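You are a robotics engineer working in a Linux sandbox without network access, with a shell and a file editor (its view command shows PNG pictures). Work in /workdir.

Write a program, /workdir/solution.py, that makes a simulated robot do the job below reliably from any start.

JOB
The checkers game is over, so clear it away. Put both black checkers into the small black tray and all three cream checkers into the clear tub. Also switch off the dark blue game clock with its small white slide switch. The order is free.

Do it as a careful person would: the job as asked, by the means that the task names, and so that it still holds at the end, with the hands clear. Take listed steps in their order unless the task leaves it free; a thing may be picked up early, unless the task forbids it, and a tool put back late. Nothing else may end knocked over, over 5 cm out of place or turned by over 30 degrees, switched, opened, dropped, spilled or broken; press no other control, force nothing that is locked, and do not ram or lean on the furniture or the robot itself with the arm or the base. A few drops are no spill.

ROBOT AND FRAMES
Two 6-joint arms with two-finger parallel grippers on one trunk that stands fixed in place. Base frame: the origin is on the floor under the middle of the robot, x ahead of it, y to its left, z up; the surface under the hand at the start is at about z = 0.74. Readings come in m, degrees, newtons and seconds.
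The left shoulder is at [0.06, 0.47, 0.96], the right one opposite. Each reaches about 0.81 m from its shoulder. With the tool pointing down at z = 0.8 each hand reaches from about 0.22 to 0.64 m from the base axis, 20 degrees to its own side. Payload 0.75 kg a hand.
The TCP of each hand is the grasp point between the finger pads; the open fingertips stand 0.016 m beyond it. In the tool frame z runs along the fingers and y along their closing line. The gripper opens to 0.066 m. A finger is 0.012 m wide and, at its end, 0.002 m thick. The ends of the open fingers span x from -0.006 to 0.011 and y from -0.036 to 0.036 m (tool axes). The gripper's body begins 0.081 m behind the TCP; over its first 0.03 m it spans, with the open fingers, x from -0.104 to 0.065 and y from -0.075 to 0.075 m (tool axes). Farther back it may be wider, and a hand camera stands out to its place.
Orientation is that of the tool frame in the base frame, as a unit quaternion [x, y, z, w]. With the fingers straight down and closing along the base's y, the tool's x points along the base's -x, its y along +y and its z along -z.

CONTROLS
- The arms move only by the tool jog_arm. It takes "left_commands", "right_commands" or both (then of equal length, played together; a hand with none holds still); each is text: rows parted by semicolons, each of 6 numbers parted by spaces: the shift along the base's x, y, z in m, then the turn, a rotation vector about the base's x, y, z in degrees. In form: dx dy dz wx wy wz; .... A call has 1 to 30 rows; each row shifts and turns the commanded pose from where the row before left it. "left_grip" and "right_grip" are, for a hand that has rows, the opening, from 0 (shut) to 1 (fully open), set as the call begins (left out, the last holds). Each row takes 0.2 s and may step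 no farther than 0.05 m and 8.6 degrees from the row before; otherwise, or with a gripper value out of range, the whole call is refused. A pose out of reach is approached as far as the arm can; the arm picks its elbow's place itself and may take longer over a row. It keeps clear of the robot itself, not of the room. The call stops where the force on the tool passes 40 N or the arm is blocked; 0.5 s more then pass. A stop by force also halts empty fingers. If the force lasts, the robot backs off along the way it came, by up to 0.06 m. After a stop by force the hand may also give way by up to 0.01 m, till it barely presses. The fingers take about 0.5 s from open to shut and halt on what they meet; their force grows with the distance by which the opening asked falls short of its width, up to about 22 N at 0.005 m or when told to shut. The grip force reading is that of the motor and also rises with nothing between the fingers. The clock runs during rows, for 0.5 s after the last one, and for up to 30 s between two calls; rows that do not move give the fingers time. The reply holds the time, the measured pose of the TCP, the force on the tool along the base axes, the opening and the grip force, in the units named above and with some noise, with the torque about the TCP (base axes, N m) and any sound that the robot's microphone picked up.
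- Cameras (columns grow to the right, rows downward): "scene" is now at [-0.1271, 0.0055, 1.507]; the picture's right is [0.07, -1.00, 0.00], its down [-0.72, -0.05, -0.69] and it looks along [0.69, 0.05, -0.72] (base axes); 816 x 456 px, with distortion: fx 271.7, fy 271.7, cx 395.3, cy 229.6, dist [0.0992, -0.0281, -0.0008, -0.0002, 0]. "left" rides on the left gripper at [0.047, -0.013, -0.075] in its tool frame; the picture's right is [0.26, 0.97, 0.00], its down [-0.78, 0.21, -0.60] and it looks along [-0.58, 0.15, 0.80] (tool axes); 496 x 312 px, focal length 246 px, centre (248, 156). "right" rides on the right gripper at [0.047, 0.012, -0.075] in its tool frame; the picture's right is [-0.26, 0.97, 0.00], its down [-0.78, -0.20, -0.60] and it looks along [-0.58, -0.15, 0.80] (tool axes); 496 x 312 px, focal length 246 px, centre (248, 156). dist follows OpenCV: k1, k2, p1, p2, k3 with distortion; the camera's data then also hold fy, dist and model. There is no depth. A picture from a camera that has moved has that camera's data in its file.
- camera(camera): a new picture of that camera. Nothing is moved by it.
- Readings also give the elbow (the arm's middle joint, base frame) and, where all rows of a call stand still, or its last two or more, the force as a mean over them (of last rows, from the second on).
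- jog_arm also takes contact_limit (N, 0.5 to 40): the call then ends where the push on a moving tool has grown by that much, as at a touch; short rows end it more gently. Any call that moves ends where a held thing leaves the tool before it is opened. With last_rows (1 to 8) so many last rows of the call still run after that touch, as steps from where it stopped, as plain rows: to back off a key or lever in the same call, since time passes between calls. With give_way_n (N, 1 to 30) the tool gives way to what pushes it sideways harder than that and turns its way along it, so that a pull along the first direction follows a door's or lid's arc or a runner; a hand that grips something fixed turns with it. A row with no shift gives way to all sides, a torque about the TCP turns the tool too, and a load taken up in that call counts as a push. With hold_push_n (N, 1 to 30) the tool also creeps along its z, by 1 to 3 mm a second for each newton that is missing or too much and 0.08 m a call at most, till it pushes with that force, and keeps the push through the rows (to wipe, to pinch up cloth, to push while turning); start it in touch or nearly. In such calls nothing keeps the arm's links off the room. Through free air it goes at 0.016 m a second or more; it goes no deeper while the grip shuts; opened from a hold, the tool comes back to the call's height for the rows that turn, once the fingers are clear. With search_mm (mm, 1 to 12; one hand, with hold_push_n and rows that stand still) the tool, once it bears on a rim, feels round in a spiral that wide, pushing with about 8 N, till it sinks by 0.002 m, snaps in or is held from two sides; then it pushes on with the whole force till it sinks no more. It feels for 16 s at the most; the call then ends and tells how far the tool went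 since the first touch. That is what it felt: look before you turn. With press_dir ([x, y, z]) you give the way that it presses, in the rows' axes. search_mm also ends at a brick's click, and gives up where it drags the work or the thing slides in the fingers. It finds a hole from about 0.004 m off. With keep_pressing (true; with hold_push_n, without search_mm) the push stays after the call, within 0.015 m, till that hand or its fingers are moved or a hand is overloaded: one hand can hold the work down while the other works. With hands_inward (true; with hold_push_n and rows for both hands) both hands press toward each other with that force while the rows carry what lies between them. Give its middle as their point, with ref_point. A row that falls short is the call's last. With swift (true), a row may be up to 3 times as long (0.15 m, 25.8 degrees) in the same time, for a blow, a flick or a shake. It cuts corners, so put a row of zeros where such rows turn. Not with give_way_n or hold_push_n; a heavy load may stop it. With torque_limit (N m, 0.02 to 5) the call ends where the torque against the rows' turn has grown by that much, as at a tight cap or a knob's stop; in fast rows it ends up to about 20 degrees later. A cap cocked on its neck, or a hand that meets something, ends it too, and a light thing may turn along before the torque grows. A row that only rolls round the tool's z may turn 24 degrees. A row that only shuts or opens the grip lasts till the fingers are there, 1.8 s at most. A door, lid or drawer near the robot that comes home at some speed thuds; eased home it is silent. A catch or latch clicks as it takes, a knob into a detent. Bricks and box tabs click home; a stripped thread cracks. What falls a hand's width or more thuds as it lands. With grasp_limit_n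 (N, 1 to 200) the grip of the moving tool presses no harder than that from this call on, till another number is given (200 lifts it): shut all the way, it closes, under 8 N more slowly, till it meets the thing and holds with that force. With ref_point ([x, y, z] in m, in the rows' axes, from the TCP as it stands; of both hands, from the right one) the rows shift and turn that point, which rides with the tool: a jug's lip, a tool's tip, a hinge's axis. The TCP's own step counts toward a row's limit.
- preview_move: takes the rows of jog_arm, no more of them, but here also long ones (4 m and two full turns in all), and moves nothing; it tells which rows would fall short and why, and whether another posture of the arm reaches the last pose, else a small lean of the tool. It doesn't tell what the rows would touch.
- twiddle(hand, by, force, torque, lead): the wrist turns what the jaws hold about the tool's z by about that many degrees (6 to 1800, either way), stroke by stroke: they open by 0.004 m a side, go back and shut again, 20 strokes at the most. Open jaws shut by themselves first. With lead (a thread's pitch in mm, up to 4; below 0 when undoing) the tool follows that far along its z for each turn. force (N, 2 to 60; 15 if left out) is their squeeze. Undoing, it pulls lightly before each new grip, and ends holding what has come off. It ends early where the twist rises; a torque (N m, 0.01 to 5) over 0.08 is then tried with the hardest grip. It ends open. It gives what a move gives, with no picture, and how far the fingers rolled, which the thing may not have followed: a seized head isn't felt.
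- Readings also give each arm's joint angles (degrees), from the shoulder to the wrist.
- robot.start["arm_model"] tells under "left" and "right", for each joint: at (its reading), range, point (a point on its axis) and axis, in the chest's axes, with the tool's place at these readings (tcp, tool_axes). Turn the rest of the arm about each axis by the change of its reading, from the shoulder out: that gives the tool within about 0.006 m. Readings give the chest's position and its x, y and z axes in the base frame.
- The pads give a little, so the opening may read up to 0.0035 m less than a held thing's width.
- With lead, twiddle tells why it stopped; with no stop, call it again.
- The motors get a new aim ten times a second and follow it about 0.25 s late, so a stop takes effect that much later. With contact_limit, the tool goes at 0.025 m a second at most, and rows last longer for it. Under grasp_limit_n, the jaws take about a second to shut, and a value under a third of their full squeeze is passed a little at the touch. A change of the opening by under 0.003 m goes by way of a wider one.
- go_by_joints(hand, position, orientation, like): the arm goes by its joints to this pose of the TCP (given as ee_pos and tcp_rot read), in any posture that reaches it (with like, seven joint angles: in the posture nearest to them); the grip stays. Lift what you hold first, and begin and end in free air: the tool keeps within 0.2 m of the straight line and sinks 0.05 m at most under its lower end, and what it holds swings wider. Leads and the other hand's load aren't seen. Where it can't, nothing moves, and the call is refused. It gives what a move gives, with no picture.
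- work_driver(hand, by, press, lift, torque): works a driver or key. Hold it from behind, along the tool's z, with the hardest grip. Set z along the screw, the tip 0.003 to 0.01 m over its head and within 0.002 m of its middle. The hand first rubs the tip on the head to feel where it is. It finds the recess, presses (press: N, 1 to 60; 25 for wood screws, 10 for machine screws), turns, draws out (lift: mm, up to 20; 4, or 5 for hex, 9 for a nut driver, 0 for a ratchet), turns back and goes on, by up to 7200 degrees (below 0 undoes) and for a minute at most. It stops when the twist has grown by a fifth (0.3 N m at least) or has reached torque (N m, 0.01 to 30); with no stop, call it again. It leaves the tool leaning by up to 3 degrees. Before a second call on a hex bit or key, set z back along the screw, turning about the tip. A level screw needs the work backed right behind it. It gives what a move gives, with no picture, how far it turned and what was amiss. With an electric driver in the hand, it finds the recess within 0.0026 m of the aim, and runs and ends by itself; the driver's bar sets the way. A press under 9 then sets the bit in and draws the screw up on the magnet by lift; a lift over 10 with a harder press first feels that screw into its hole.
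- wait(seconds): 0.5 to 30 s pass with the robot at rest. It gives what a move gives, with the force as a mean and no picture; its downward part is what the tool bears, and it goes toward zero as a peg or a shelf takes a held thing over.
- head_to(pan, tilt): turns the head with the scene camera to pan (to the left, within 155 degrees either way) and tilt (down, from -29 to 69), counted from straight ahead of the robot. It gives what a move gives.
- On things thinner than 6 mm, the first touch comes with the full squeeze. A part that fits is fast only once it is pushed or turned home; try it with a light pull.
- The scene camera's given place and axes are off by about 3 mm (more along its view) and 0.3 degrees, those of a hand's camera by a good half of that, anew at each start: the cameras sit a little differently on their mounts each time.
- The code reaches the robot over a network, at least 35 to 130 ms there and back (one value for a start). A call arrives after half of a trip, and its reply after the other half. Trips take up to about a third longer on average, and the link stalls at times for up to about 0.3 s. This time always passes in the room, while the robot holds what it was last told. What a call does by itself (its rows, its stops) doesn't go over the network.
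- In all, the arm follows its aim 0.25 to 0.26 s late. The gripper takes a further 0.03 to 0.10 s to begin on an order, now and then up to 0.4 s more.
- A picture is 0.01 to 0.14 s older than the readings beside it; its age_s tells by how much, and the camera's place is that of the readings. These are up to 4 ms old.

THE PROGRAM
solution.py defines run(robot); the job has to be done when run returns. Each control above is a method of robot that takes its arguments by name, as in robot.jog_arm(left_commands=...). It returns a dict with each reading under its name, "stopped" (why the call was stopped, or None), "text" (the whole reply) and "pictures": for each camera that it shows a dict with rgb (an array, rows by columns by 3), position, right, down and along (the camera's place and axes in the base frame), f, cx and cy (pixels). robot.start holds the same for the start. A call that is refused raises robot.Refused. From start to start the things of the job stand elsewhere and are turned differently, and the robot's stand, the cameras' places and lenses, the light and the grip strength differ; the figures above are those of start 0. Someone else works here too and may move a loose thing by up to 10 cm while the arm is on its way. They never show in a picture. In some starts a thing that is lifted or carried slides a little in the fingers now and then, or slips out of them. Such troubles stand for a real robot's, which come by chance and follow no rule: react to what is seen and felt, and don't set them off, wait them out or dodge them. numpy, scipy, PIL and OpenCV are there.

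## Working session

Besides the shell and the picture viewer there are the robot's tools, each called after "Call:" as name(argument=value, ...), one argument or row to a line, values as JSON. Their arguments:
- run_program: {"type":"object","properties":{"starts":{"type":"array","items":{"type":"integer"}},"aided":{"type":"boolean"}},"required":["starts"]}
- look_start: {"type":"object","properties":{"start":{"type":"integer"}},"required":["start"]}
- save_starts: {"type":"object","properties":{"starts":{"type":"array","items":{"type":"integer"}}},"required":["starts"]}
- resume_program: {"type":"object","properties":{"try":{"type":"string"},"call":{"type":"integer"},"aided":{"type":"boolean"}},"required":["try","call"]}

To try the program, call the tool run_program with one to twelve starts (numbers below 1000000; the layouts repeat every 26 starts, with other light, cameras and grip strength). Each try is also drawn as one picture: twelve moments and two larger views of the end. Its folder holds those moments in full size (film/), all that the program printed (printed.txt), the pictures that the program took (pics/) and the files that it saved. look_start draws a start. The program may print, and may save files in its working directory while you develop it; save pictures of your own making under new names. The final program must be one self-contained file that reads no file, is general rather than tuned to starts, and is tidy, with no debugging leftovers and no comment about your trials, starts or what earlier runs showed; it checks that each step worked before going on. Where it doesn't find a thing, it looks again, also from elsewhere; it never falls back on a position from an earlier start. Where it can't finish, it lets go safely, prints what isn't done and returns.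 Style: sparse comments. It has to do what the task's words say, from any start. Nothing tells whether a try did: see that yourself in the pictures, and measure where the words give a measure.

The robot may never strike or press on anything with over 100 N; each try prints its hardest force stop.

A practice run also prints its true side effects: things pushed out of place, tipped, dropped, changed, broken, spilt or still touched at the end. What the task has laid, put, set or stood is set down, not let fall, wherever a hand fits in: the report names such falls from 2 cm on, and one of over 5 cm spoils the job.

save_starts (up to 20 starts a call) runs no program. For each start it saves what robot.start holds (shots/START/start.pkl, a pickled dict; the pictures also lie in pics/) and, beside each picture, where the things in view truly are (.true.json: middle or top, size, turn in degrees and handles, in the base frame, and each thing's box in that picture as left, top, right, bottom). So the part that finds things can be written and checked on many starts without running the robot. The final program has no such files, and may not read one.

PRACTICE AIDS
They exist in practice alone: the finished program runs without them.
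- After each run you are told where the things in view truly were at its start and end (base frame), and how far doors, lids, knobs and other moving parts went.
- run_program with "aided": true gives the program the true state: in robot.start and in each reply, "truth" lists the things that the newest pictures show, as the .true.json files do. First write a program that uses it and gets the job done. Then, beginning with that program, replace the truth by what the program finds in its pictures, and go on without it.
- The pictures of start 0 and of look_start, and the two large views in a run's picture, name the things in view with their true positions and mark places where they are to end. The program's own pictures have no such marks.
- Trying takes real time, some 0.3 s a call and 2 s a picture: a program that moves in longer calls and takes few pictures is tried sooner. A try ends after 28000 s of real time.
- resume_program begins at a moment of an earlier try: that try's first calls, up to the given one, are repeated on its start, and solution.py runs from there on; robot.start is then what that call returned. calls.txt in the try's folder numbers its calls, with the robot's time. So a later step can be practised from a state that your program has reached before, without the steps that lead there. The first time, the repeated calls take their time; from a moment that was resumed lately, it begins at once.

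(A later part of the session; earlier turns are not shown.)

```bash
cd /workdir && ls && ls dev src && wc -l src/*.py && cat src/a_vision.py src/b_eye.py
```

```text
dev
pics
runs
shots
solution.py
src
start0
dev:
base.py
build.py
e1.py
e2.py
explib.py
fing.py
fing2.py
kin.py
lg.py
m.png
m2.png
mont.py
rl.py
t1.py
t10.py
t11.py
t12.py
t13.py
t14.py
t15.py
t16.py
t17.py
t18.py
t2.py
t3.py
t3b.py
t4.py
t5.py
t6.py
t7.py
t8.py
t9.py
v1.py
v2.py
verbose.py
wrap.py

src:
a_vision.py
b_eye.py
c_things.py
d_checkers.py
e_hand.py
f_job.py
  254 src/a_vision.py
   90 src/b_eye.py
  181 src/c_things.py
   56 src/d_checkers.py
  167 src/e_hand.py
  284 src/f_job.py
 1032 total
"""Put the checkers away (black: tray, cream: tub) and switch the game clock off.

The head camera finds the things by their edges. Close up, each hand finds its own true pose from the
edges of the board or the clock, since the arm's readings are off by several degrees.
"""
import copy
import itertools

import cv2
import numpy as np
from scipy.ndimage import map_coordinates
from scipy.spatial.transform import Rotation

TABLE = 0.74
BOARD_TOP, SQUARE, BOARD_HALF = 0.758, 0.02775, 0.125
CHECKER_RADIUS, CHECKER_HEIGHT = 0.0105, 0.0055
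DECK = 0.758
KNOB_ON, KNOB_OFF = np.array([-0.035, -0.064]), np.array([-0.035, -0.052])
UP = np.array([0.0, 0.0, 1.0])


def turn(vector):
    return Rotation.from_rotvec(vector).as_matrix()


def turn_vector(matrix):
    return Rotation.from_matrix(matrix).as_rotvec()


def to_base(pose, points):
    """Points of a thing that stands at pose (x, y, yaw), in the base frame."""
    return points @ turn(UP * pose[2]).T + [pose[0], pose[1], 0]


def to_thing(pose, points):
    return (points - np.array([pose[0], pose[1], 0])) @ turn(UP * pose[2])


def grid(xs, ys, z):
    x, y = np.meshgrid(xs, ys, indexing="ij")
    return np.stack([x, y, np.full_like(x, z)], -1)


def sample(image, uv):
    return map_coordinates(image, [uv[..., 1], uv[..., 0]], order=1, mode="nearest")


class View:
    """A picture with its camera. `clear` marks the pixels that the robot doesn't cover."""

    def __init__(self, picture):
        self.rgb = np.asarray(picture["rgb"], np.float32)
        self.grey = cv2.GaussianBlur(self.rgb.mean(2), (0, 0), 0.7)
        self.white = np.quantile(self.grey[::3, ::3], 0.93)
        self.clear = np.ones(self.grey.shape, np.uint8)
        self.position = np.array(picture["position"], float)
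        self.axes = np.array([picture["right"], picture["down"], picture["along"]], float).T
        self.focal = np.array([picture["f"], picture.get("fy", picture["f"])])
        self.centre = np.array([picture["cx"], picture["cy"]])
        self.dist = picture.get("dist")

    def placed(self, position, axes):
        view = copy.copy(self)
        view.position, view.axes = position, axes
        return view

    def project(self, points):
        local = (points - self.position) @ self.axes
        xy = np.clip(local[..., :2] / np.maximum(local[..., 2:], 1e-3), -20, 20)
        if self.dist is not None:
            k1, k2, p1, p2, k3 = self.dist
            x, y = xy[..., 0], xy[..., 1]
            r2 = np.minimum(x * x + y * y, 3.0)
            gain = 1 + r2 * (k1 + r2 * (k2 + r2 * k3))
            xy = np.stack([x * gain + 2 * p1 * x * y + p2 * (r2 + 2 * x * x),
                           y * gain + 2 * p2 * x * y + p1 * (r2 + 2 * y * y)], -1)
        return xy * self.focal + self.centre

    def shows(self, uv):
        rows, columns = self.clear.shape
        u, v = np.rint(uv[..., 0]).astype(int), np.rint(uv[..., 1]).astype(int)
        inside = (u > 1) & (v > 1) & (u < columns - 2) & (v < rows - 2)
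        return inside & (self.clear[np.clip(v, 0, rows - 1), np.clip(u, 0, columns - 1)] > 0)

    def cover(self, points, margin):
        hull = cv2.convexHull(np.rint(self.project(points)).astype(np.int32))
        cv2.fillConvexPoly(self.clear, hull, 0)
        cv2.polylines(self.clear, [hull], True, 0, 2 * margin)

    def at_height(self, points, z):
        """Where the lines of sight to these points pass a height."""
        return points + (points - self.position) * (points[..., 2:] - z) / (self.position[2] - points[..., 2:])

    def flatten(self, points):
        """The colours at a grid of points, and which of them can be seen."""
        uv = self.project(points).astype(np.float32)
        colours = cv2.remap(self.rgb, uv[..., 0], uv[..., 1], cv2.INTER_CUBIC, borderMode=cv2.BORDER_REPLICATE)
        return np.maximum(colours, 0), self.shows(uv)


class Edges:
    """Samples of a thing's edges. Seen from above, the brighter side lies to the left of each one's way."""

    def __init__(self, spacing):
        self.spacing = spacing
        self.points, self.ways, self.faces = np.zeros((3, 0, 3))

    def line(self, start, end, face=UP):
        """`face` is the side from which this edge shows."""
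        start, end = np.array(start, float), np.array(end, float)
        length = np.linalg.norm(end - start)
        count = max(1, round(length / self.spacing))
        self.points = np.r_[self.points, start + np.outer((np.arange(count) + 0.5) / count, end - start)]
        self.ways = np.r_[self.ways, np.tile((end - start) / length, (count, 1))]
        self.faces = np.r_[self.faces, np.tile(face, (count, 1))]

    def patch(self, near, far, right, left):
        """A bright rectangle; near and far are (x, z)."""
        corners = [(near[0], right, near[1]), (far[0], right, far[1]),
                   (far[0], left, far[1]), (near[0], left, near[1])]
        for k in range(4):
            self.line(corners[k - 1], corners[k])

    def body(self, top, foot, see_through=False):
        """The outline of a body darker than the table, from its top and foot rims (anticlockwise)."""
        for k in range(len(top)):
            outward = np.cross(top[k] - top[k - 1], top[k] - foot[k])
            self.line(top[k], top[k - 1], -outward)
            self.line(foot[k], foot[k - 1], outward)
            if see_through:
                self.line(top[k - 1], top[k], outward)

    def seen_from(self, eye):
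        shown = np.sum(self.faces * (eye - self.points), 1) > 0
        return self.points[shown], self.ways[shown]


def rim(half_x, half_y, radius, z):
    """A rectangle with round corners, anticlockwise."""
    corners = []
    for k, (sx, sy) in enumerate([(1, 1), (-1, 1), (-1, -1), (1, -1)]):
        for angle in np.pi / 2 * (k + np.array([0, 0.5, 1] if radius else [0])):
            corners.append([sx * (half_x - radius) + radius * np.cos(angle),
                            sy * (half_y - radius) + radius * np.sin(angle), z])
    return np.array(corners)


def board_edges():
    edges = Edges(0.005)
    for i, j in itertools.product(range(8), repeat=2):
        if (i + j) % 2:
            corners = rim(SQUARE / 2, SQUARE / 2, 0, BOARD_TOP) + [(i - 3.5) * SQUARE, (j - 3.5) * SQUARE, 0]
            for k in range(4):
                way = corners[k] - corners[k - 1]
                edges.line(corners[k - 1] + 0.15 * way, corners[k] - 0.15 * way)
    edges.body(rim(BOARD_HALF, BOARD_HALF, 0, 0.7595), rim(0.1245, 0.1245, 0, 0.745))
    return edges


def clock_edges():
    edges = Edges(0.004)
    for right, left in ((-0.0688, -0.0057), (0.0057, 0.0688)):
        edges.patch((-0.0118, 0.7689), (0.0006, 0.7879), right, left)
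    for y in (-0.006, 0.026, 0.058):
        edges.patch((-0.0448, 0.763), (-0.0292, 0.763), y - 0.0114, y + 0.0114)
    front, half, foot, deck = -0.0536, 0.0797, 0.7434, 0.7572
    profile = [(front, deck), (-0.0174, deck), (0.0044, 0.7913), (0.03, 0.7913)]
    for side in (-1, 1):
        for (x0, z0), (x1, z1) in zip(profile, profile[1:]):
            edges.line(*[(x0, side * half, z0), (x1, side * half, z1)][::side], face=(0, -side, 0))
        edges.line(*[(front, side * half, foot), (-front, side * half, foot)][::side], face=(0, side, 0))
    edges.line((front, -half, deck), (front, half, deck), face=(1, 0, 0))
    edges.line((front, -half, foot), (front, half, foot), face=(-1, 0, 0))
    edges.line((-0.018, -0.075, deck), (-0.018, 0.075, deck))
    return edges


def vessel_edges(top, foot, see_through):
    edges = Edges(0.005)
    edges.body(rim(*top), rim(*foot), see_through)
    return edges


def edge_normals(view, points, ways):
    """Pixels of edge samples and their unit normals, towards the bright side."""
    uv = view.project(points)
    way = view.project(points + 1e-4 * ways) - uv
    way /= np.linalg.norm(way, axis=-1, keepdims=True) + 1e-12
    return uv, np.stack([way[..., 1], -way[..., 0]], -1)


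def find_edges(view, uv, normal, reach, contrast):
    """How far along its normal each edge really lies, and whether it was found."""
    steps = np.arange(-reach - 1, reach + 1.01, 0.5)
    profile = sample(view.grey, uv[:, None] + steps[:, None] * normal[:, None])
    rise = profile[:, 2:] - profile[:, :-2]
    rows = np.arange(len(uv))
    peak = 1 + np.argmax(rise[:, 1:-1] * (1 - 0.3 * np.abs(steps[2:-2]) / reach), 1)
    before, top, after = (rise[rows, peak + k] for k in (-1, 0, 1))
    bend = np.minimum(before - 2 * top + after, -1e-6)
    offset = steps[1 + peak] + 0.5 * np.clip(0.5 * (before - after) / bend, -1, 1)
    found = (top > contrast * (profile[rows, peak + 1] + 20)) & (np.abs(offset) < reach)
    return offset, found & view.shows(uv + offset[:, None] * normal)


def fit_edges(arrange, start, spread, reaches, contrast=0.06):
    """Fit the parameters from which arrange() gives (view, points, ways), near `start` as `spread` allows.

    Returns them, the number of edge samples that fit and their share of those in sight.
    """
    x = np.array(start, float)
    fits = in_sight = 0
    for reach in reaches:
        view, points, ways = arrange(x)
        uv, normal = edge_normals(view, points, ways)
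        offset, found = find_edges(view, uv, normal, reach, contrast)
        slopes = []
        for nudge in np.diag(spread) * 1e-3:
            view, points, _ = arrange(x + nudge)
            slopes.append(np.sum((view.project(points) - uv) * normal, 1) * 1e3)
        slopes = np.array(slopes).T
        step = np.zeros(len(x))
        for scale in np.array([0.6, 0.4, 0.25, 0.25]) * reach:
            weighted = slopes.T * found / (1 + ((offset - slopes @ step) / scale) ** 2) ** 2
            step = np.linalg.solve(weighted @ slopes + 9 * np.eye(len(x)),
                                   weighted @ offset - 9 * (x - start) / spread)
        x += step * spread
        fits, in_sight = np.sum(found & (np.abs(offset - slopes @ step) < 1)), view.shows(uv).sum()
    return x, fits, fits / max(in_sight, 1)


def search_table(view, edges, yaws, area, softness):
    """Poses in `area` (x from, to, y from, to) at which the edges match the head camera's picture, best first."""
    cell, half = 0.0025, 72
    xs, ys = (np.arange(low - half * cell, high + half * cell, cell) for low, high in (area[:2], area[2:]))
    eye = view.position - [xs.mean(), ys.mean(), 0]
    level_of = lambda points: np.rint((points[:, 2] - TABLE) / 0.0063).astype(int)
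    layers = {}
    for level in set(level_of(edges.points)):
        colours, seen = view.flatten(grid(xs, ys, edges.points[level_of(edges.points) == level, 2].mean()))
        slope = np.array(np.gradient(cv2.GaussianBlur(np.log(colours.mean(2) + 20), (0, 0), 1)))
        layers[level] = (slope * seen / (np.hypot(*slope) + softness)).astype(np.float32)
    matches = []
    for yaw in yaws:
        spin = turn(UP * yaw)
        points, ways = (part @ spin.T for part in edges.seen_from(eye @ spin))
        cells = np.rint(points[:, :2] / cell).astype(int) + half
        score = np.zeros((len(xs) - 2 * half, len(ys) - 2 * half), np.float32)
        for level, (i, j), (way_x, way_y, _) in zip(level_of(points), cells, ways):
            window = layers[level][:, i:i + score.shape[0], j:j + score.shape[1]]
            score += np.float32(way_x) * window[1] - np.float32(way_y) * window[0]
        peaks = np.argwhere((score == cv2.dilate(score, np.ones((15, 15)))) & (score > 0.2 * len(points)))
        matches += [(score[i, j] / len(points), xs[i + half], ys[j + half], yaw) for i, j in peaks]
    return [np.array(match[1:]) for match in sorted(matches, reverse=True)[:300]]


# A finger in the tool frame, y counted outward from its pad.
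TIP = np.array([0.0036, 0.0, 0.0165])
FINGER_OUTLINE = np.array([[0.0132, 0.0166, -0.0115], [0.0088, 0.0002, 0.0165],
                           [-0.0015, 0.0, 0.0165], [-0.0114, 0.0028, -0.0115]])
FINGER_SECTIONS = [(0.0165, -0.0015, 0.0088, 0.0, 0.002), (-0.0315, -0.019, 0.0165, 0.003, 0.022),
                   (-0.037, -0.021, 0.019, 0.003, 0.022), (-0.045, -0.024, 0.028, 0.003, 0.022),
                   (-0.062, -0.022, 0.026, 0.003, 0.022)]


def finger_hulls(width):
    """Corners of the convex pieces of both fingers."""
    rings = [np.array([[x, y, z] for x in (back, front) for y in (inner, outer)])
             for z, back, front, inner, outer in FINGER_SECTIONS]
    return [(np.r_[lower, upper] + [0, width / 2, 0]) * [1, side, 1]
            for side in (-1, 1) for lower, upper in zip(rings, rings[1:])]


class Eye:
    """A hand's camera, and what it has shown of the error in the hand's readings."""

    def __init__(self, picture, position, axes):
        view = View(picture)
        self.given_place = (view.position - position) @ axes
        self.place = self.given_place
        self.lens = Rotation.from_matrix(axes.T @ view.axes).as_matrix()
        self.calibration_fits = 0
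        self.error = np.zeros(6)

    def calibrate(self, picture, width):
        """Find where the camera sits on its mount from the fingertips in its picture."""
        edges = Edges(0.002)
        for side in (-1, 1):
            outline = ((FINGER_OUTLINE + [0, width / 2, 0]) * [1, side, 1])[::-side]
            for start, end in zip(outline, outline[1:]):
                edges.line(start, end)
        view = View(picture)
        arrange = lambda x: (view.placed(self.given_place + x, self.lens), edges.points, edges.ways)
        shift, fits, _ = max((fit_edges(arrange, np.zeros(3), np.full(3, 0.005), reaches, 0.15)
                              for reaches in ([16, 10, 5, 3, 2], [8, 5, 3, 2])), key=lambda fit: fit[1])
        if fits >= max(30, self.calibration_fits):
            self.place, self.calibration_fits = self.given_place + shift, fits

    def view(self, picture, width):
        view = View(picture)
        view.tool_axes = view.axes @ self.lens.T
        view.tool_position = view.position - view.tool_axes @ self.given_place
        in_tool = view.placed(self.place, self.lens)
        for hull in finger_hulls(width):
            in_tool.cover(hull, 3)
        return self.corrected(view, self.error)

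    def corrected(self, view, error):
        axes = turn(error[3:]) @ view.tool_axes
        return view.placed(view.tool_position + error[:3] + axes @ self.place, axes @ self.lens)

    def guesses(self, view, points, ways):
        """The errors, up to 9 degrees round the present one, with which the edges match best."""
        slope = np.array(np.gradient(cv2.GaussianBlur(np.log(view.grey + 20), (0, 0), 2.5)))
        slope *= view.clear / (np.hypot(*slope) + 0.02)
        normal = edge_normals(view, points, ways)[1]
        leans, twists = np.radians(np.arange(-9, 9.1, 0.9)), np.radians(np.arange(-10, 10.1, 2))
        ranked = []
        for change in itertools.product(leans, leans, twists):
            error = self.error + np.r_[0, 0, 0, change]
            uv = self.corrected(view, error).project(points)
            seen = view.shows(uv)
            u, v = np.rint(uv[seen]).astype(int).T
            ranked.append((np.sum(slope[1, v, u] * normal[seen, 0] + slope[0, v, u] * normal[seen, 1]), error))
        best = []
        for _, error in sorted(ranked, key=lambda entry: -entry[0])[:300]:
            if all(np.linalg.norm(error - other) > np.radians(2.5) for other in best):
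                best.append(error)
        return best[:8]

    def locate(self, view, edges, pose, search=False):
        """The view with its true place, from a thing's edges; None if they don't fit."""
        points, ways = edges.seen_from(to_thing(pose, view.position))
        points, ways = to_base(pose, points), ways @ turn(UP * pose[2]).T
        arrange = lambda x: (self.corrected(view, x), points, ways)
        spread = np.array([0.02, 0.02, 0.01, 0.06, 0.06, 0.06] if search else [0.004] * 3 + [0.015] * 3)
        starts = self.guesses(view, points, ways) if search else [self.error]
        error, fits, share = max((fit_edges(arrange, start, spread, reaches) for start in starts
                                  for reaches in ([16, 10, 6, 3, 2], [6, 4, 3, 2])), key=lambda fit: fit[1] * fit[2])
        self.last = fits, share
        if fits < 40 or share < 0.6:
            return None
        self.error = error
        return self.corrected(view, error)
```

```bash
cd /workdir && cat src/c_things.py src/d_checkers.py
```

```text
class Thing:
    """Something on the table. Its foot and top are rims: (half x, half y, corner radius, z)."""
    hollow = False
    softness, contrast, least_share = 0.05, 0.06, 0.7
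    yaws = np.radians(np.arange(-90, 90, 4))

    def __init__(self):
        self.pose = None

    def outside(self, points):
        """How far points lie outside the thing's side at their height; below 0 within it."""
        local = to_thing(self.pose, points)
        half_x, half_y, radius = (np.interp(local[..., 2], [self.foot[3], self.top[3]], [self.foot[k], self.top[k]])
                                  for k in range(3))
        x, y = np.abs(local[..., 0]) - half_x + radius, np.abs(local[..., 1]) - half_y + radius
        return np.hypot(np.maximum(x, 0), np.maximum(y, 0)) + np.minimum(np.maximum(x, y), 0) - radius

    def gap(self, points):
        """The room between points and the thing's walls."""
        aside = self.outside(points)
        if self.hollow:
            aside = np.abs(aside) - 0.005
        above = points[..., 2] - self.top[3]
        return np.where((aside > 0) & (above > 0), np.hypot(aside, above), np.maximum(aside, above))

    def corners(self, margin=0.0):
        grown = np.array([margin, margin, 0, 0])
        return to_base(self.pose, np.r_[rim(*(self.foot + grown)), rim(*(self.top + grown))])

    def middle(self):
        return np.array([*self.pose[:2], self.top[3]])

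    def prepared(self, view):
        return view

    def plausible(self, view, pose):
        return True

    def fit(self, view, pose, slack):
        """The pose near this one that fits best, and the parts that fit of the edges in sight and of all."""
        points, ways = self.edges.seen_from(to_thing(pose, view.position))
        arrange = lambda x: (view, to_base(x, points), ways @ turn(UP * x[2]).T)
        pose, fits, share = fit_edges(arrange, pose, slack * np.array([1, 1, 10]), [2, 2, 2], self.contrast)
        return pose, share, fits / len(points)

    def seek(self, view, area):
        """The thing's pose in the head camera's picture, or None."""
        view = self.prepared(view)
        matches = search_table(view, self.edges, self.yaws, area, self.softness)
        for match in itertools.islice((match for match in matches if self.plausible(view, match)), 12):
            pose, share, whole = self.fit(view, match, 0.01)
            if share >= self.least_share and whole > 0.42:
                return pose
        return None

    def stands_at(self, pose):
        return np.linalg.norm(pose[:2] - self.pose[:2]) < 0.006 and abs(np.sin(pose[2] - self.pose[2])) < 0.1

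    def stays(self, view):
        """Whether what shows of the thing is still in its place."""
        pose, share, whole = self.fit(self.prepared(view), self.pose, 0.003)
        return share >= self.least_share and whole > 0.2 and self.stands_at(pose)


class Board(Thing):
    name = "board"
    foot, top, floor = (BOARD_HALF, BOARD_HALF, 0, TABLE), (BOARD_HALF, BOARD_HALF, 0, 0.76), BOARD_TOP
    edges = board_edges()
    least_share = 0.85

    def ground(self, view, points):
        """Which of these points on it may hold a checker, and which are bright when bare."""
        squares = to_thing(self.pose, points)[..., :2] / SQUARE
        return self.outside(points) < -0.002, (np.floor(squares).sum(2) % 2 == 1) & (np.abs(squares).max(2) < 4)


class Clock(Thing):
    name = "clock"
    foot, top = (0.054, 0.08, 0, TABLE), (0.054, 0.08, 0, 0.81)
    edges = clock_edges()
    softness = 0.1
    yaws = np.radians(np.arange(-180, 180, 5))


class Tray(Thing):
    name = "black tray"
    foot, top, floor = (0.052, 0.037, 0.012, TABLE), (0.059, 0.044, 0.014, 0.761), 0.744
    edges = vessel_edges(top, foot, see_through=False)
    hollow = True
    softness, contrast, least_share = 0.15, 0.12, 0.6

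    def plausible(self, view, pose):
        """Dark within, in all colours, and with bright table around."""
        inside = grid(np.linspace(-0.04, 0.04, 13), np.linspace(-0.025, 0.025, 9), self.top[3])
        around = rim(0.08, 0.06, 0.04, self.top[3])[None]
        inside, around = (colours[seen].max(1) / view.white for colours, seen in
                          (view.flatten(to_base(pose, points)) for points in (inside, around)))
        return len(inside) > 9 and len(around) > 2 and np.quantile(inside, 0.92) < 0.55 < np.median(around)

    def ground(self, view, points):
        inside = np.maximum(self.outside(points), self.outside(view.at_height(points, self.top[3]))) < 0
        return inside, np.zeros_like(inside)


class Tub(Thing):
    name = "clear tub"
    foot, top, floor = (0.069, 0.034, 0.016, TABLE), (0.081, 0.0405, 0.021, 0.8), 0.744
    edges = vessel_edges(top, foot, see_through=True)
    hollow = True
    softness, contrast, least_share = 0.015, 0.02, 0.55

    def prepared(self, view):
        """Dark things have far stronger edges than the tub, so they are left out."""
        view = copy.copy(view)
        bright = view.rgb.min(2) > 0.4 * view.white
        view.clear = view.clear * cv2.erode(bright.astype(np.uint8), np.ones((5, 5)))
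        return view

    def ground(self, view, points):
        inside = self.outside(points) < 0.004
        return inside, inside


class Checker(Thing):
    def __init__(self, colour, support, place):
        super().__init__()
        self.colour, self.support = colour, support
        self.pose = np.array([place[0], place[1], 0])
        self.foot, self.top = ((*3 * [CHECKER_RADIUS], support.floor + z) for z in (0, CHECKER_HEIGHT))

    @property
    def place(self):
        """The middle of its underside."""
        return np.array([*self.pose[:2], self.support.floor])


class Table:
    """Where the things stand, as the head camera sees them."""
    floor = TABLE
    area = (0.22, 0.78, -0.55, 0.7)

    def __init__(self, robot, hands):
        self.robot, self.hands = robot, hands
        self.board, self.clock, self.tray, self.tub = self.things = Board(), Clock(), Tray(), Tub()

    def view(self):
        view = View(self.robot.camera(camera="scene")["pictures"]["scene"])
        for hand in self.hands:
            hand.cover(view)
        return view

    def find(self, things):
        """Look for these things; returns those that don't show."""
        view, missing = self.view(), []
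        for thing in self.things:
            if thing not in things:
                view.cover(thing.corners(), 1)
        for thing in things:
            pose = thing.seek(view, self.area)
            if pose is None:
                missing.append(thing)
                continue
            if thing.pose is None or not thing.stands_at(pose):
                thing.pose = pose
            view.cover(thing.corners(), 1)
        return missing

    def ground(self, view, points):
        free = copy.copy(view)
        free.clear = view.clear.copy()
        for thing in (self.board, self.clock, self.tray):
            free.cover(thing.corners(0.003), 1)
        usable = free.shows(view.project(points)) & (self.tub.outside(points) > -0.004)
        return usable, usable

    def clear_height(self, start, end):
        """How high the fingertips must be to pass over all that stands along a way."""
        way = np.linspace(start, end, 40)
        return 0.026 + max([BOARD_TOP] + [thing.top[3] for thing in self.things if thing.outside(way).min() < 0.05])


CELL = 0.0006


def ring_kernels(inner, outer):
    """Weights over a ring: plain, and times the cosine and the sine of twice the bearing."""
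    x, y = np.mgrid[-21:22, -21:22] * CELL
    radius, bearing = np.hypot(x, y), np.arctan2(y, x)
    ring = np.clip(np.minimum(radius - inner, outer - radius) / CELL + 0.5, 0, 1)
    return np.array([ring * wave / ring.sum() for wave in (1, np.cos(2 * bearing), np.sin(2 * bearing))])


DISC = ring_kernels(-1, 0.009)[0]
RINGS = 0.6 * ring_kernels(0.0025, 0.0105) + 0.4 * ring_kernels(0.0095, 0.0112)


def spread(image, kernel):
    return cv2.filter2D(np.float32(image), -1, np.float32(kernel), borderType=cv2.BORDER_CONSTANT)


def roundness(colours, seen, light):
    """How well the edges round each cell run in circles. Those of the squares don't count."""
    x, y = np.gradient(cv2.GaussianBlur(np.log(colours.mean(2) + 20), (0, 0), 0.9))
    line_x, line_y = np.gradient(cv2.GaussianBlur(np.float32(light), (0, 0), 1.5))
    of_square = np.abs(x * line_x + y * line_y) > 0.95 * np.hypot(x, y) * (np.hypot(line_x, line_y) + 0.002)
    weight = seen * ~of_square / (x * x + y * y + 0.012 ** 2)
    return spread((x * x - y * y) * weight, RINGS[1]) + spread(2 * x * y * weight, RINGS[2])


def likeness(colours, seen, light, colour, white):
    """How much of the disc round each cell has a checker's colour, from -1 to 1."""
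    bare = np.median(colours[seen & light], 0) if np.sum(seen & light) > 200 else white
    shade = colours.mean(2) / bare.mean()
    if colour == "cream":
        tint = np.log((cv2.GaussianBlur(colours, (0, 0), 1.5) + 30) / (bare + 30))
        evidence = np.minimum((tint[..., 1] - tint[..., 2] - 0.05) / 0.04, (shade - 0.6) / 0.2)
    else:
        evidence = np.where(light, 0.8 - shade, np.minimum(0.8 - shade, 0)) / 0.3
    return spread(np.clip(evidence, -1, 1) * seen, DISC)


def find_checkers(view, support, colour, centre, reach):
    """The checkers of a colour that show on `support` within `reach` of `centre`, the plainest first."""
    steps = np.arange(-reach - 0.02, reach + 0.02, CELL)
    points = grid(centre[0] + steps, centre[1] + steps, support.floor + (0.0045 if colour == "cream" else 0.0012))
    colours, seen = view.flatten(points)
    usable, light = support.ground(view, view.at_height(points, support.floor))
    white = np.median(view.rgb[view.grey >= view.white], 0)
    likes = likeness(colours, seen & usable, light, colour, 0.7 * white)
    scores = roundness(colours, seen & usable, light) + 0.15 * likes
    peaks = (scores == cv2.dilate(scores, np.ones((25, 25)))) & (np.abs(points[..., :2] - centre[:2]).max(2) <= reach)
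    global FOUND
    FOUND = sorted(((scores[i, j], likes[i, j], points[i, j]) for i, j in np.argwhere(peaks & (scores > 0.1))), key=lambda f: -f[0])
    peaks &= (scores > 0.3) & (likes > (0.2 if colour == "cream" else -0.3))
    return [Checker(colour, support, place) for place in points[peaks][np.argsort(-scores[peaks])]]
```

```bash
cd /workdir && cat src/e_hand.py src/f_job.py
```

```text
FULL_WIDTH = 0.066
WRIST = 0.2165
REACH = 0.575
SHOULDER_PLAY = np.radians(1.8)
DOWN = np.diag([-1.0, 1.0, -1.0])


class Setback(Exception):
    """A step didn't come out as it should."""


def heading(axes):
    return np.arctan2(-axes[1, 0], -axes[0, 0])


def tool_axes(yaw, tilt=0.0, bearing=0.0):
    """The fingers point down, tilted towards `bearing`; at yaw 0 they close along the base's y."""
    return turn(tilt * np.array([np.sin(bearing), -np.cos(bearing), 0])) @ turn(UP * yaw) @ DOWN


def gripper_points(width):
    """Points all over the gripper's underside, counted from the fingertips."""
    parts = [grid(np.linspace(-0.104, 0.065, 18), np.linspace(-0.075, 0.075, 16), -0.081).reshape(-1, 3),
             grid(np.linspace(0.04, 0.066, 4), np.linspace(-0.03, 0.03, 7), -0.062).reshape(-1, 3)]
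    for hull in finger_hulls(width):
        rings = np.linspace(hull[:4], hull[4:], 2 + int(np.ptp(hull[:, 2]) / 0.005))
        parts += [rings.reshape(-1, 3), ((rings + rings[:, [1, 3, 0, 2]]) / 2).reshape(-1, 3)]
    return np.concatenate(parts) - TIP


class Hand:
    """One arm. Its poses are those of the point between the fingertips, corrected by its eye."""

    def __init__(self, robot, side):
        self.robot, self.side = robot, side
        self.shoulder = np.add(robot.start["chest position"], robot.start["arm_model"][side]["point"][1])
        self.note(robot.start)
        self.eye = Eye(robot.start["pictures"][side], self.read_position, self.read_axes)
        self.eye.calibrate(robot.start["pictures"][side], self.width)
        self.parked = False
        self.play = 0.0

    def note(self, reply):
        self.read_position = np.array(reply[self.side + "_ee_pos"])
        self.read_axes = Rotation.from_quat(reply[self.side + "_tcp_rot"]).as_matrix()
        self.elbow = np.array(reply[self.side + "_elbow"])
        self.width = reply[self.side + "_width"]

    @property
    def axes(self):
        return turn(self.eye.error[3:]) @ self.read_axes

    @property
    def tip(self):
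        return self.read_position + self.eye.error[:3] + self.axes @ TIP

    @property
    def holding(self):
        return 0.012 < self.width < 0.0235

    def bearing(self, point):
        return np.arctan2(point[1] - self.shoulder[1], point[0] - self.shoulder[0])

    def distance(self, point):
        return np.linalg.norm(point[:2] - self.shoulder[:2])

    def reaches(self, tip, axes):
        return np.linalg.norm(tip - WRIST * axes[:, 2] - self.shoulder) <= REACH

    def steepest(self, tip, yaw, bearing):
        """The tool axes, tilted towards `bearing` no more than needed, with which the arm gets to `tip`."""
        for tilt in np.radians(np.arange(0, 40)):
            if self.reaches(tip, axes := tool_axes(yaw, tilt, bearing)):
                return axes
        raise Setback(f"the {self.side} arm doesn't reach")

    def jog(self, rows, width=None, **options):
        options[self.side + "_commands"] = "; ".join(" ".join(f"{value:.5f}" for value in row) for row in rows)
        if width is not None:
            options[self.side + "_grip"] = width / FULL_WIDTH
        reply = self.robot.jog_arm(**options)
        self.note(reply)
        if reply["stopped"]:
            raise Setback(f"the {self.side} arm was stopped: {reply['stopped']}")

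    def ease(self, part):
        """A row that takes up part of the play left in the shoulder by a descent. It doesn't move the arm."""
        bearing = self.bearing(self.tip)
        vector = part * self.play * np.array([np.sin(bearing), -np.cos(bearing), 0])
        self.play *= 1 - part
        return [*np.cross(vector, self.read_position - self.shoulder), *np.degrees(vector)]

    def grip(self, width, rows=4, **options):
        self.jog([self.ease(0.35)] + rows * [np.zeros(6)], width, **options)

    def step(self, tip, axes, stride=0.025, easing=False, **options):
        """Command the straight move from the hand's pose to this one."""
        self.parked = False
        shift = (tip - axes @ TIP) - (self.tip - self.axes @ TIP)
        twist = UP * (heading(axes) - heading(self.axes))
        lean = turn_vector(axes @ (turn(twist) @ self.axes).T)
        angle = np.linalg.norm(twist) + np.linalg.norm(lean)
        count = min(28, 1 + int(max(np.linalg.norm(shift) / stride, angle / np.radians(7))))
        unread = turn(-self.eye.error[3:])
        turns = [unread @ turn(part * lean) @ turn(part * twist) for part in np.linspace(0, 1, count + 1)]
        rows = [[*shift / count, *np.degrees(turn_vector(after @ before.T))] for before, after in zip(turns, turns[1:])]
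        self.jog([self.ease(1)] * easing + rows + [np.zeros(6)], **options)

    def move(self, tip, axes, within, **options):
        """Go to a pose, and make up for what the soft joints leave undone."""
        for _ in range(4):
            self.step(tip, axes, **options)
            if np.linalg.norm(tip - self.tip) < within:
                return
        if np.linalg.norm(tip - self.tip) > 0.025:
            raise Setback(f"the {self.side} arm falls short")

    def rise(self, height):
        place, axes = self.tip[:2], self.axes
        for _ in range(4):
            if self.tip[2] < height - 0.005:
                self.step(np.array([*place, height]), axes, easing=True)

    def swung(self, tip):
        """The tool axes that put the fingertips over `tip` while the wrist stays above its spot."""
        level = (tip - self.tip)[:2] / WRIST + self.axes[:2, 2]
        return turn(np.cross(self.axes[:, 2], [*level, -np.sqrt(1 - level @ level)])) @ self.axes

    def lower(self, goal, within, low_within):
        """Come down on a point in ever shorter steps; stops, without pressing, where something is in the way.

        The shoulder and elbow have much play, so they never turn back and the wrist does the aiming.
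        """
        unfollowed, self.play = 0.0, SHOULDER_PLAY
        for _ in range(10):
            height = self.tip[2]
            above = height - goal[2]
            if above < low_within and np.linalg.norm((goal - self.tip)[:2]) < within:
                return
            drop = max(0.0, 0.75 * above, min(above, 0.002))
            tip = np.array([goal[0], goal[1], height - drop])
            self.step(tip, self.swung(tip), stride=max(0.004, drop / 4))
            unfollowed = unfollowed + self.tip[2] - tip[2] if height - self.tip[2] < 0.3 * drop else 0.0
            if unfollowed > (0.0025 if above < 0.008 else 0.02):
                self.step(self.tip + unfollowed * UP, self.axes)
                return

    def look(self, thing, search=False):
        """A picture of the hand's camera, and whether the thing's edges in it gave the hand's true pose."""
        picture = self.robot.camera(camera=self.side)["pictures"][self.side]
        if self.width > 0.06:
            self.eye.calibrate(picture, self.width)
        view = self.eye.view(picture, self.width)
        located = self.eye.locate(view, thing.edges, thing.pose, search)
        return located or view, located is not None

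    def cover(self, view):
        """Mask the arm in the head camera's picture."""
        cube = np.array(list(itertools.product((-1, 1), repeat=3)))
        wrist = self.tip - WRIST * self.axes[:, 2]
        for start, end in ((self.shoulder, self.elbow), (self.elbow, wrist)):
            view.cover(np.r_[start + 0.045 * cube, end + 0.04 * cube], 1)
        body = cube * [0.087, 0.075, 0.05] + [-0.017, 0, -0.125]
        for hull in [body] + finger_hulls(self.width):
            view.cover(self.tip + (hull - TIP) @ self.axes.T, 3)


COUNTS = {"black": 2, "cream": 3}
PICK_WIDTH, RELEASE_WIDTH, SWITCH_WIDTH = 0.034, 0.027, 0.046
PARKING = np.array([0.27, 0.55, 1.02])


def tilt_of(axes):
    return np.arcsin(np.linalg.norm(axes[:2, 2]))


def roomiest(hand, poses, width, obstacles):
    """Of the poses (tip, axes), the one that leaves the gripper room and is nearest to upright."""
    points = gripper_points(width)
    best, best_worth = None, -np.inf
    for tip, axes in poses:
        placed = tip + points @ axes.T
        room = min(thing.gap(placed).min() for thing in obstacles)
        worth = min(room, 0.012) - 0.015 * tilt_of(axes) - 0.001 * abs(heading(axes) - hand.bearing(tip))
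        if room > -0.002 and worth > best_worth:
            best, best_worth = (tip, axes), worth
    if best is None:
        raise Setback("there is no room for the gripper")
    return best


class Job:
    def __init__(self, robot):
        self.robot = robot
        self.hands = [Hand(robot, "left"), Hand(robot, "right")]
        self.table = Table(robot, self.hands)
        self.vessels = {"black": self.table.tray, "cream": self.table.tub}
        self.stowed = {"black": [], "cream": []}
        self.loose = []
        self.last_seen = []

    # Getting about

    def nearest_hand(self, places):
        return min(self.hands, key=lambda hand: max(map(hand.distance, places)))

    def park(self, hand):
        if not hand.parked:
            hand.rise(0.85)
            hand.move(PARKING * [1, np.sign(hand.shoulder[1]), 1], tool_axes(0), 0.02, stride=0.035, width=FULL_WIDTH)
            hand.parked = True

    def travel(self, hand, tip, axes, within=0.008, **options):
        """Go to a pose by a way above the things."""
        height = self.table.clear_height(hand.tip, tip)
        hand.rise(height)
        hand.move(np.array([*tip[:2], max(tip[2], height)]), axes, within, **options)

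    def overlook(self, hand, point, thing, height, search=False):
        """A view of `point` from above, and whether the edges of `thing` gave its true place."""
        for other in self.hands:
            if other is not hand:
                self.park(other)
        yaw = hand.bearing(point) / 2
        tip = np.array([*point[:2] - 0.4 * height * np.array([np.cos(yaw), np.sin(yaw)]), TABLE + height])
        self.travel(hand, tip, hand.steepest(tip, yaw, hand.bearing(tip)), 0.015, width=FULL_WIDTH)
        return hand.look(thing, search)

    def find_things(self):
        for hand in self.hands:
            self.park(hand)
        missing = self.table.things
        for pan, tilt in ((8, 52), (-12, 44), (28, 58)):
            self.robot.head_to(pan=pan, tilt=tilt)
            if not (missing := self.table.find(missing)):
                return
        raise Setback("can't see the " + " or the ".join(thing.name for thing in missing))

    # Finding the checkers

    def lacking(self, colour):
        return COUNTS[colour] - len(self.stowed[colour])

    def view_board(self, hand, aside=0.0):
        board = self.table.board
        view, located = self.overlook(hand, board.middle() + [0, aside, 0], board, 0.19, search=True)
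        if not located:
            raise Setback("the board isn't where it was")
        return view

    def all_found(self):
        return all(sum(checker.colour == colour for checker in self.loose) >= self.lacking(colour) for colour in COUNTS)

    def note_loose(self, view, support, centre, reach):
        for colour in COUNTS:
            if self.lacking(colour) > 0 and support is not self.vessels[colour]:
                for checker in find_checkers(view, support, colour, centre, reach):
                    if all(other.outside(checker.place) > 0.006 for other in self.loose):
                        self.loose.append(checker)

    def view_around(self, point, height):
        """A view from above by the hand in use, or by the other one if that is much nearer."""
        hand = min(self.hands, key=lambda hand: max(hand.distance(point), 0.66) + 0.03 * hand.parked)
        if hand.parked:
            self.view_board(hand)
        return self.overlook(hand, point, self.table.board, height)[0]

    def count(self, colour):
        """Look into a vessel and note what lies in it."""
        vessel = self.vessels[colour]
        seen = []
        for height, aside in ((0.125, 0.0), (0.15, 0.03)):
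            view = self.view_around(vessel.middle() + [aside, 0, 0], height)
            seen = max(seen, find_checkers(view, vessel, colour, vessel.middle(), 0.075), key=len)
            if len(seen) >= len(self.stowed[colour]):
                break
        self.stowed[colour] = seen
        self.note_loose(view, vessel, vessel.middle(), 0.075)

    def survey(self):
        """Find the checkers still to be put away: on the board, in the vessels, then on the table around."""
        table, board = self.table, self.table.board
        hand = self.nearest_hand([board.middle(), table.tray.middle()])
        self.loose = []
        for aside in (0, -0.06, 0.06):
            self.note_loose(self.view_board(hand, aside), board, board.middle(), 0.14)
            if self.all_found():
                return
        for colour in COUNTS:
            self.count(colour)
        around = to_base(board.pose, rim(0.17, 0.2, 0.12, TABLE))
        for point in self.last_seen[-2:][::-1] + [point for point in around if point[0] > table.area[0]]:
            if self.all_found():
                return
            self.note_loose(self.view_around(point, 0.17), table, point, 0.13)

    # Moving the checkers

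    def sight(self, hand, checker, reach):
        view, _ = hand.look(self.table.board)
        near = find_checkers(view, checker.support, checker.colour, checker.place, reach)
        if not near:
            raise Setback(f"the {checker.colour} checker isn't where it was")
        checker.pose = near[0].pose

    def grasp_axes(self, hand, checker):
        """The fingers may lean only about their closing line, so that both tips come equally low."""
        others = [other for other in self.loose + sum(self.stowed.values(), []) if other is not checker]
        things = [thing for thing in self.table.things if thing.hollow or thing is not checker.support]
        yaws = hand.bearing(checker.place) + np.radians(np.arange(-100, 101, 10))
        choices = (tool_axes(yaw, tilt, yaw) for yaw in yaws for tilt in np.radians(np.arange(-24, 37, 3)))
        poses = [(checker.place, axes) for axes in choices if hand.reaches(checker.place, axes)]
        return roomiest(hand, poses, PICK_WIDTH, things + others)[1]

    def pick(self, hand, checker):
        self.last_seen.append(checker.place)
        axes = self.grasp_axes(hand, checker)
        self.travel(hand, checker.place + 0.05 * UP, axes, 0.006, width=PICK_WIDTH)
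        self.sight(hand, checker, 0.018)
        if np.linalg.norm((checker.place - hand.tip)[:2]) > 0.007:
            hand.move(np.array([*checker.place[:2], hand.tip[2]]), axes, 0.005)
        hand.lower(checker.place + 0.012 * UP, 0.002, 0.004)
        self.sight(hand, checker, 0.008)
        height = 0.001 + 0.005 * abs(hand.axes[2, 0])
        hand.lower(checker.place + height * UP, 0.0015, 0.0007)
        self.sight(hand, checker, 0.008)
        hand.lower(checker.place + height * UP, 0.002, 0.001)
        hand.grip(0)
        if not hand.holding:
            raise Setback(f"missed the {checker.colour} checker")
        self.loose.remove(checker)

    def release_pose(self, hand, vessel, stowed):
        poses = []
        spots = grid(np.arange(-0.045, 0.046, 0.005), np.array([-0.008, 0, 0.008]), vessel.floor + 0.005)
        for tip in to_base(vessel.pose, spots.reshape(-1, 3)):
            if all(other.outside(tip) > 0.017 for other in stowed):
                axes = hand.steepest(tip, hand.bearing(tip), hand.bearing(tip))
                poses += [(tip, axes @ turn(UP * swing)) for swing in np.radians(np.arange(-100, 101, 10))]
        return roomiest(hand, poses, RELEASE_WIDTH, self.table.things)

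    def set_down(self, hand, tip):
        hand.lower(tip + 0.022 * UP, 0.004, 0.02)
        hand.lower(tip, 0.004, 0.0015)
        if not hand.holding:
            raise Setback("the checker is no longer in the fingers")
        if hand.tip[2] - tip[2] > 0.009:
            raise Setback("something is in the way of the fingers")
        hand.grip(RELEASE_WIDTH)

    def stow(self, hand, checker):
        vessel, stowed = self.vessels[checker.colour], self.stowed[checker.colour]
        tip, axes = self.release_pose(hand, vessel, stowed)
        self.travel(hand, tip, axes, 0.012, stride=0.02)
        if not vessel.stays(self.table.view()):
            raise Setback(f"the {vessel.name} isn't where it was")
        self.set_down(hand, tip)
        hand.rise(vessel.top[3] + 0.026)
        laid = find_checkers(hand.look(self.table.board)[0], vessel, checker.colour, tip, 0.013)
        if not laid:
            raise Setback(f"the {checker.colour} checker doesn't show in the {vessel.name}")
        stowed.append(laid[0])

    def let_go(self, hand, checker):
        """After a setback: lay a checker that is still held back where it came from."""
        self.last_seen.append(hand.tip)
        hand.note(self.robot.wait(seconds=0.5))
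        if hand.holding:
            self.travel(hand, checker.place + 0.03 * UP, self.grasp_axes(hand, checker))
            self.set_down(hand, checker.place + 0.003 * UP)

    def clear_checkers(self):
        self.survey()
        for colour, vessel in self.vessels.items():
            checkers = [checker for checker in self.loose if checker.colour == colour]
            hand = self.nearest_hand([checker.place for checker in checkers] + [vessel.middle()])
            if checkers and hand.parked:
                self.view_board(hand)
            for checker in checkers:
                self.pick(hand, checker)
                try:
                    self.stow(hand, checker)
                except Setback:
                    self.let_go(hand, checker)
                    raise
        for colour in COUNTS:
            self.count(colour)
        if any(self.lacking(colour) > 0 for colour in COUNTS):
            raise Setback("not all checkers are in their places")

    # The switch

    def knob_offset(self, view):
        """Where along the clock's y the white knob stands."""
        ys = np.arange(-0.076, -0.04, 0.0005)
        strip = grid(KNOB_ON[0] + np.linspace(-0.003, 0.003, 7), ys, 0.767)
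        colours, seen = view.flatten(to_base(self.table.clock.pose, strip))
        brightness = np.convolve((colours.min(2) * seen).mean(0), np.ones(19) / 19, "same")
        return ys[np.argmax(brightness)]

    def is_off(self, hand):
        clock = self.table.clock
        view, located = self.overlook(hand, clock.middle(), clock, 0.15, search=True)
        if not located:
            raise Setback("the clock isn't where it was")
        return self.knob_offset(view) > KNOB_OFF[1] - 0.002

    def sight_clock(self, hand):
        if not hand.look(self.table.clock)[1]:
            raise Setback("lost sight of the clock")

    def switch_off(self):
        """The fingers close on the knob's off position, so that the outer one slides it there."""
        clock = self.table.clock
        goal = to_base(clock.pose, np.array([KNOB_OFF[0], KNOB_OFF[1] + 0.001, DECK + 0.003]))
        hand = self.nearest_hand([goal])
        if self.is_off(hand):
            return
        axes = hand.steepest(goal, clock.pose[2], clock.pose[2])
        for height in (0.09, 0.055):
            hand.move(goal + height * UP, axes, 0.004, width=SWITCH_WIDTH)
            self.sight_clock(hand)
        hand.lower(goal + 0.014 * UP, 0.001, 0.003)
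        self.sight_clock(hand)
        hand.lower(goal, 0.001, 0.001)
        hand.grip(0, rows=12, grasp_limit_n=6)
        hand.grip(0.034, grasp_limit_n=200)
        if not self.is_off(hand):
            raise Setback("the switch didn't go over")

    def attempt(self, task, tries):
        for _ in range(tries):
            try:
                self.find_things()
                task()
                return True
            except (Setback, self.robot.Refused) as setback:
                print(f"Looking again: {setback}")
        return False


def run(robot):
    job = Job(robot)
    if not job.attempt(job.switch_off, 5):
        print("Not done: the clock may still be on.")
    if not job.attempt(job.clear_checkers, 12):
        print("Not done: " + ", ".join(f"{job.lacking(colour)} {colour} checkers left" for colour in COUNTS))
    for hand in job.hands:
        job.park(hand)
```

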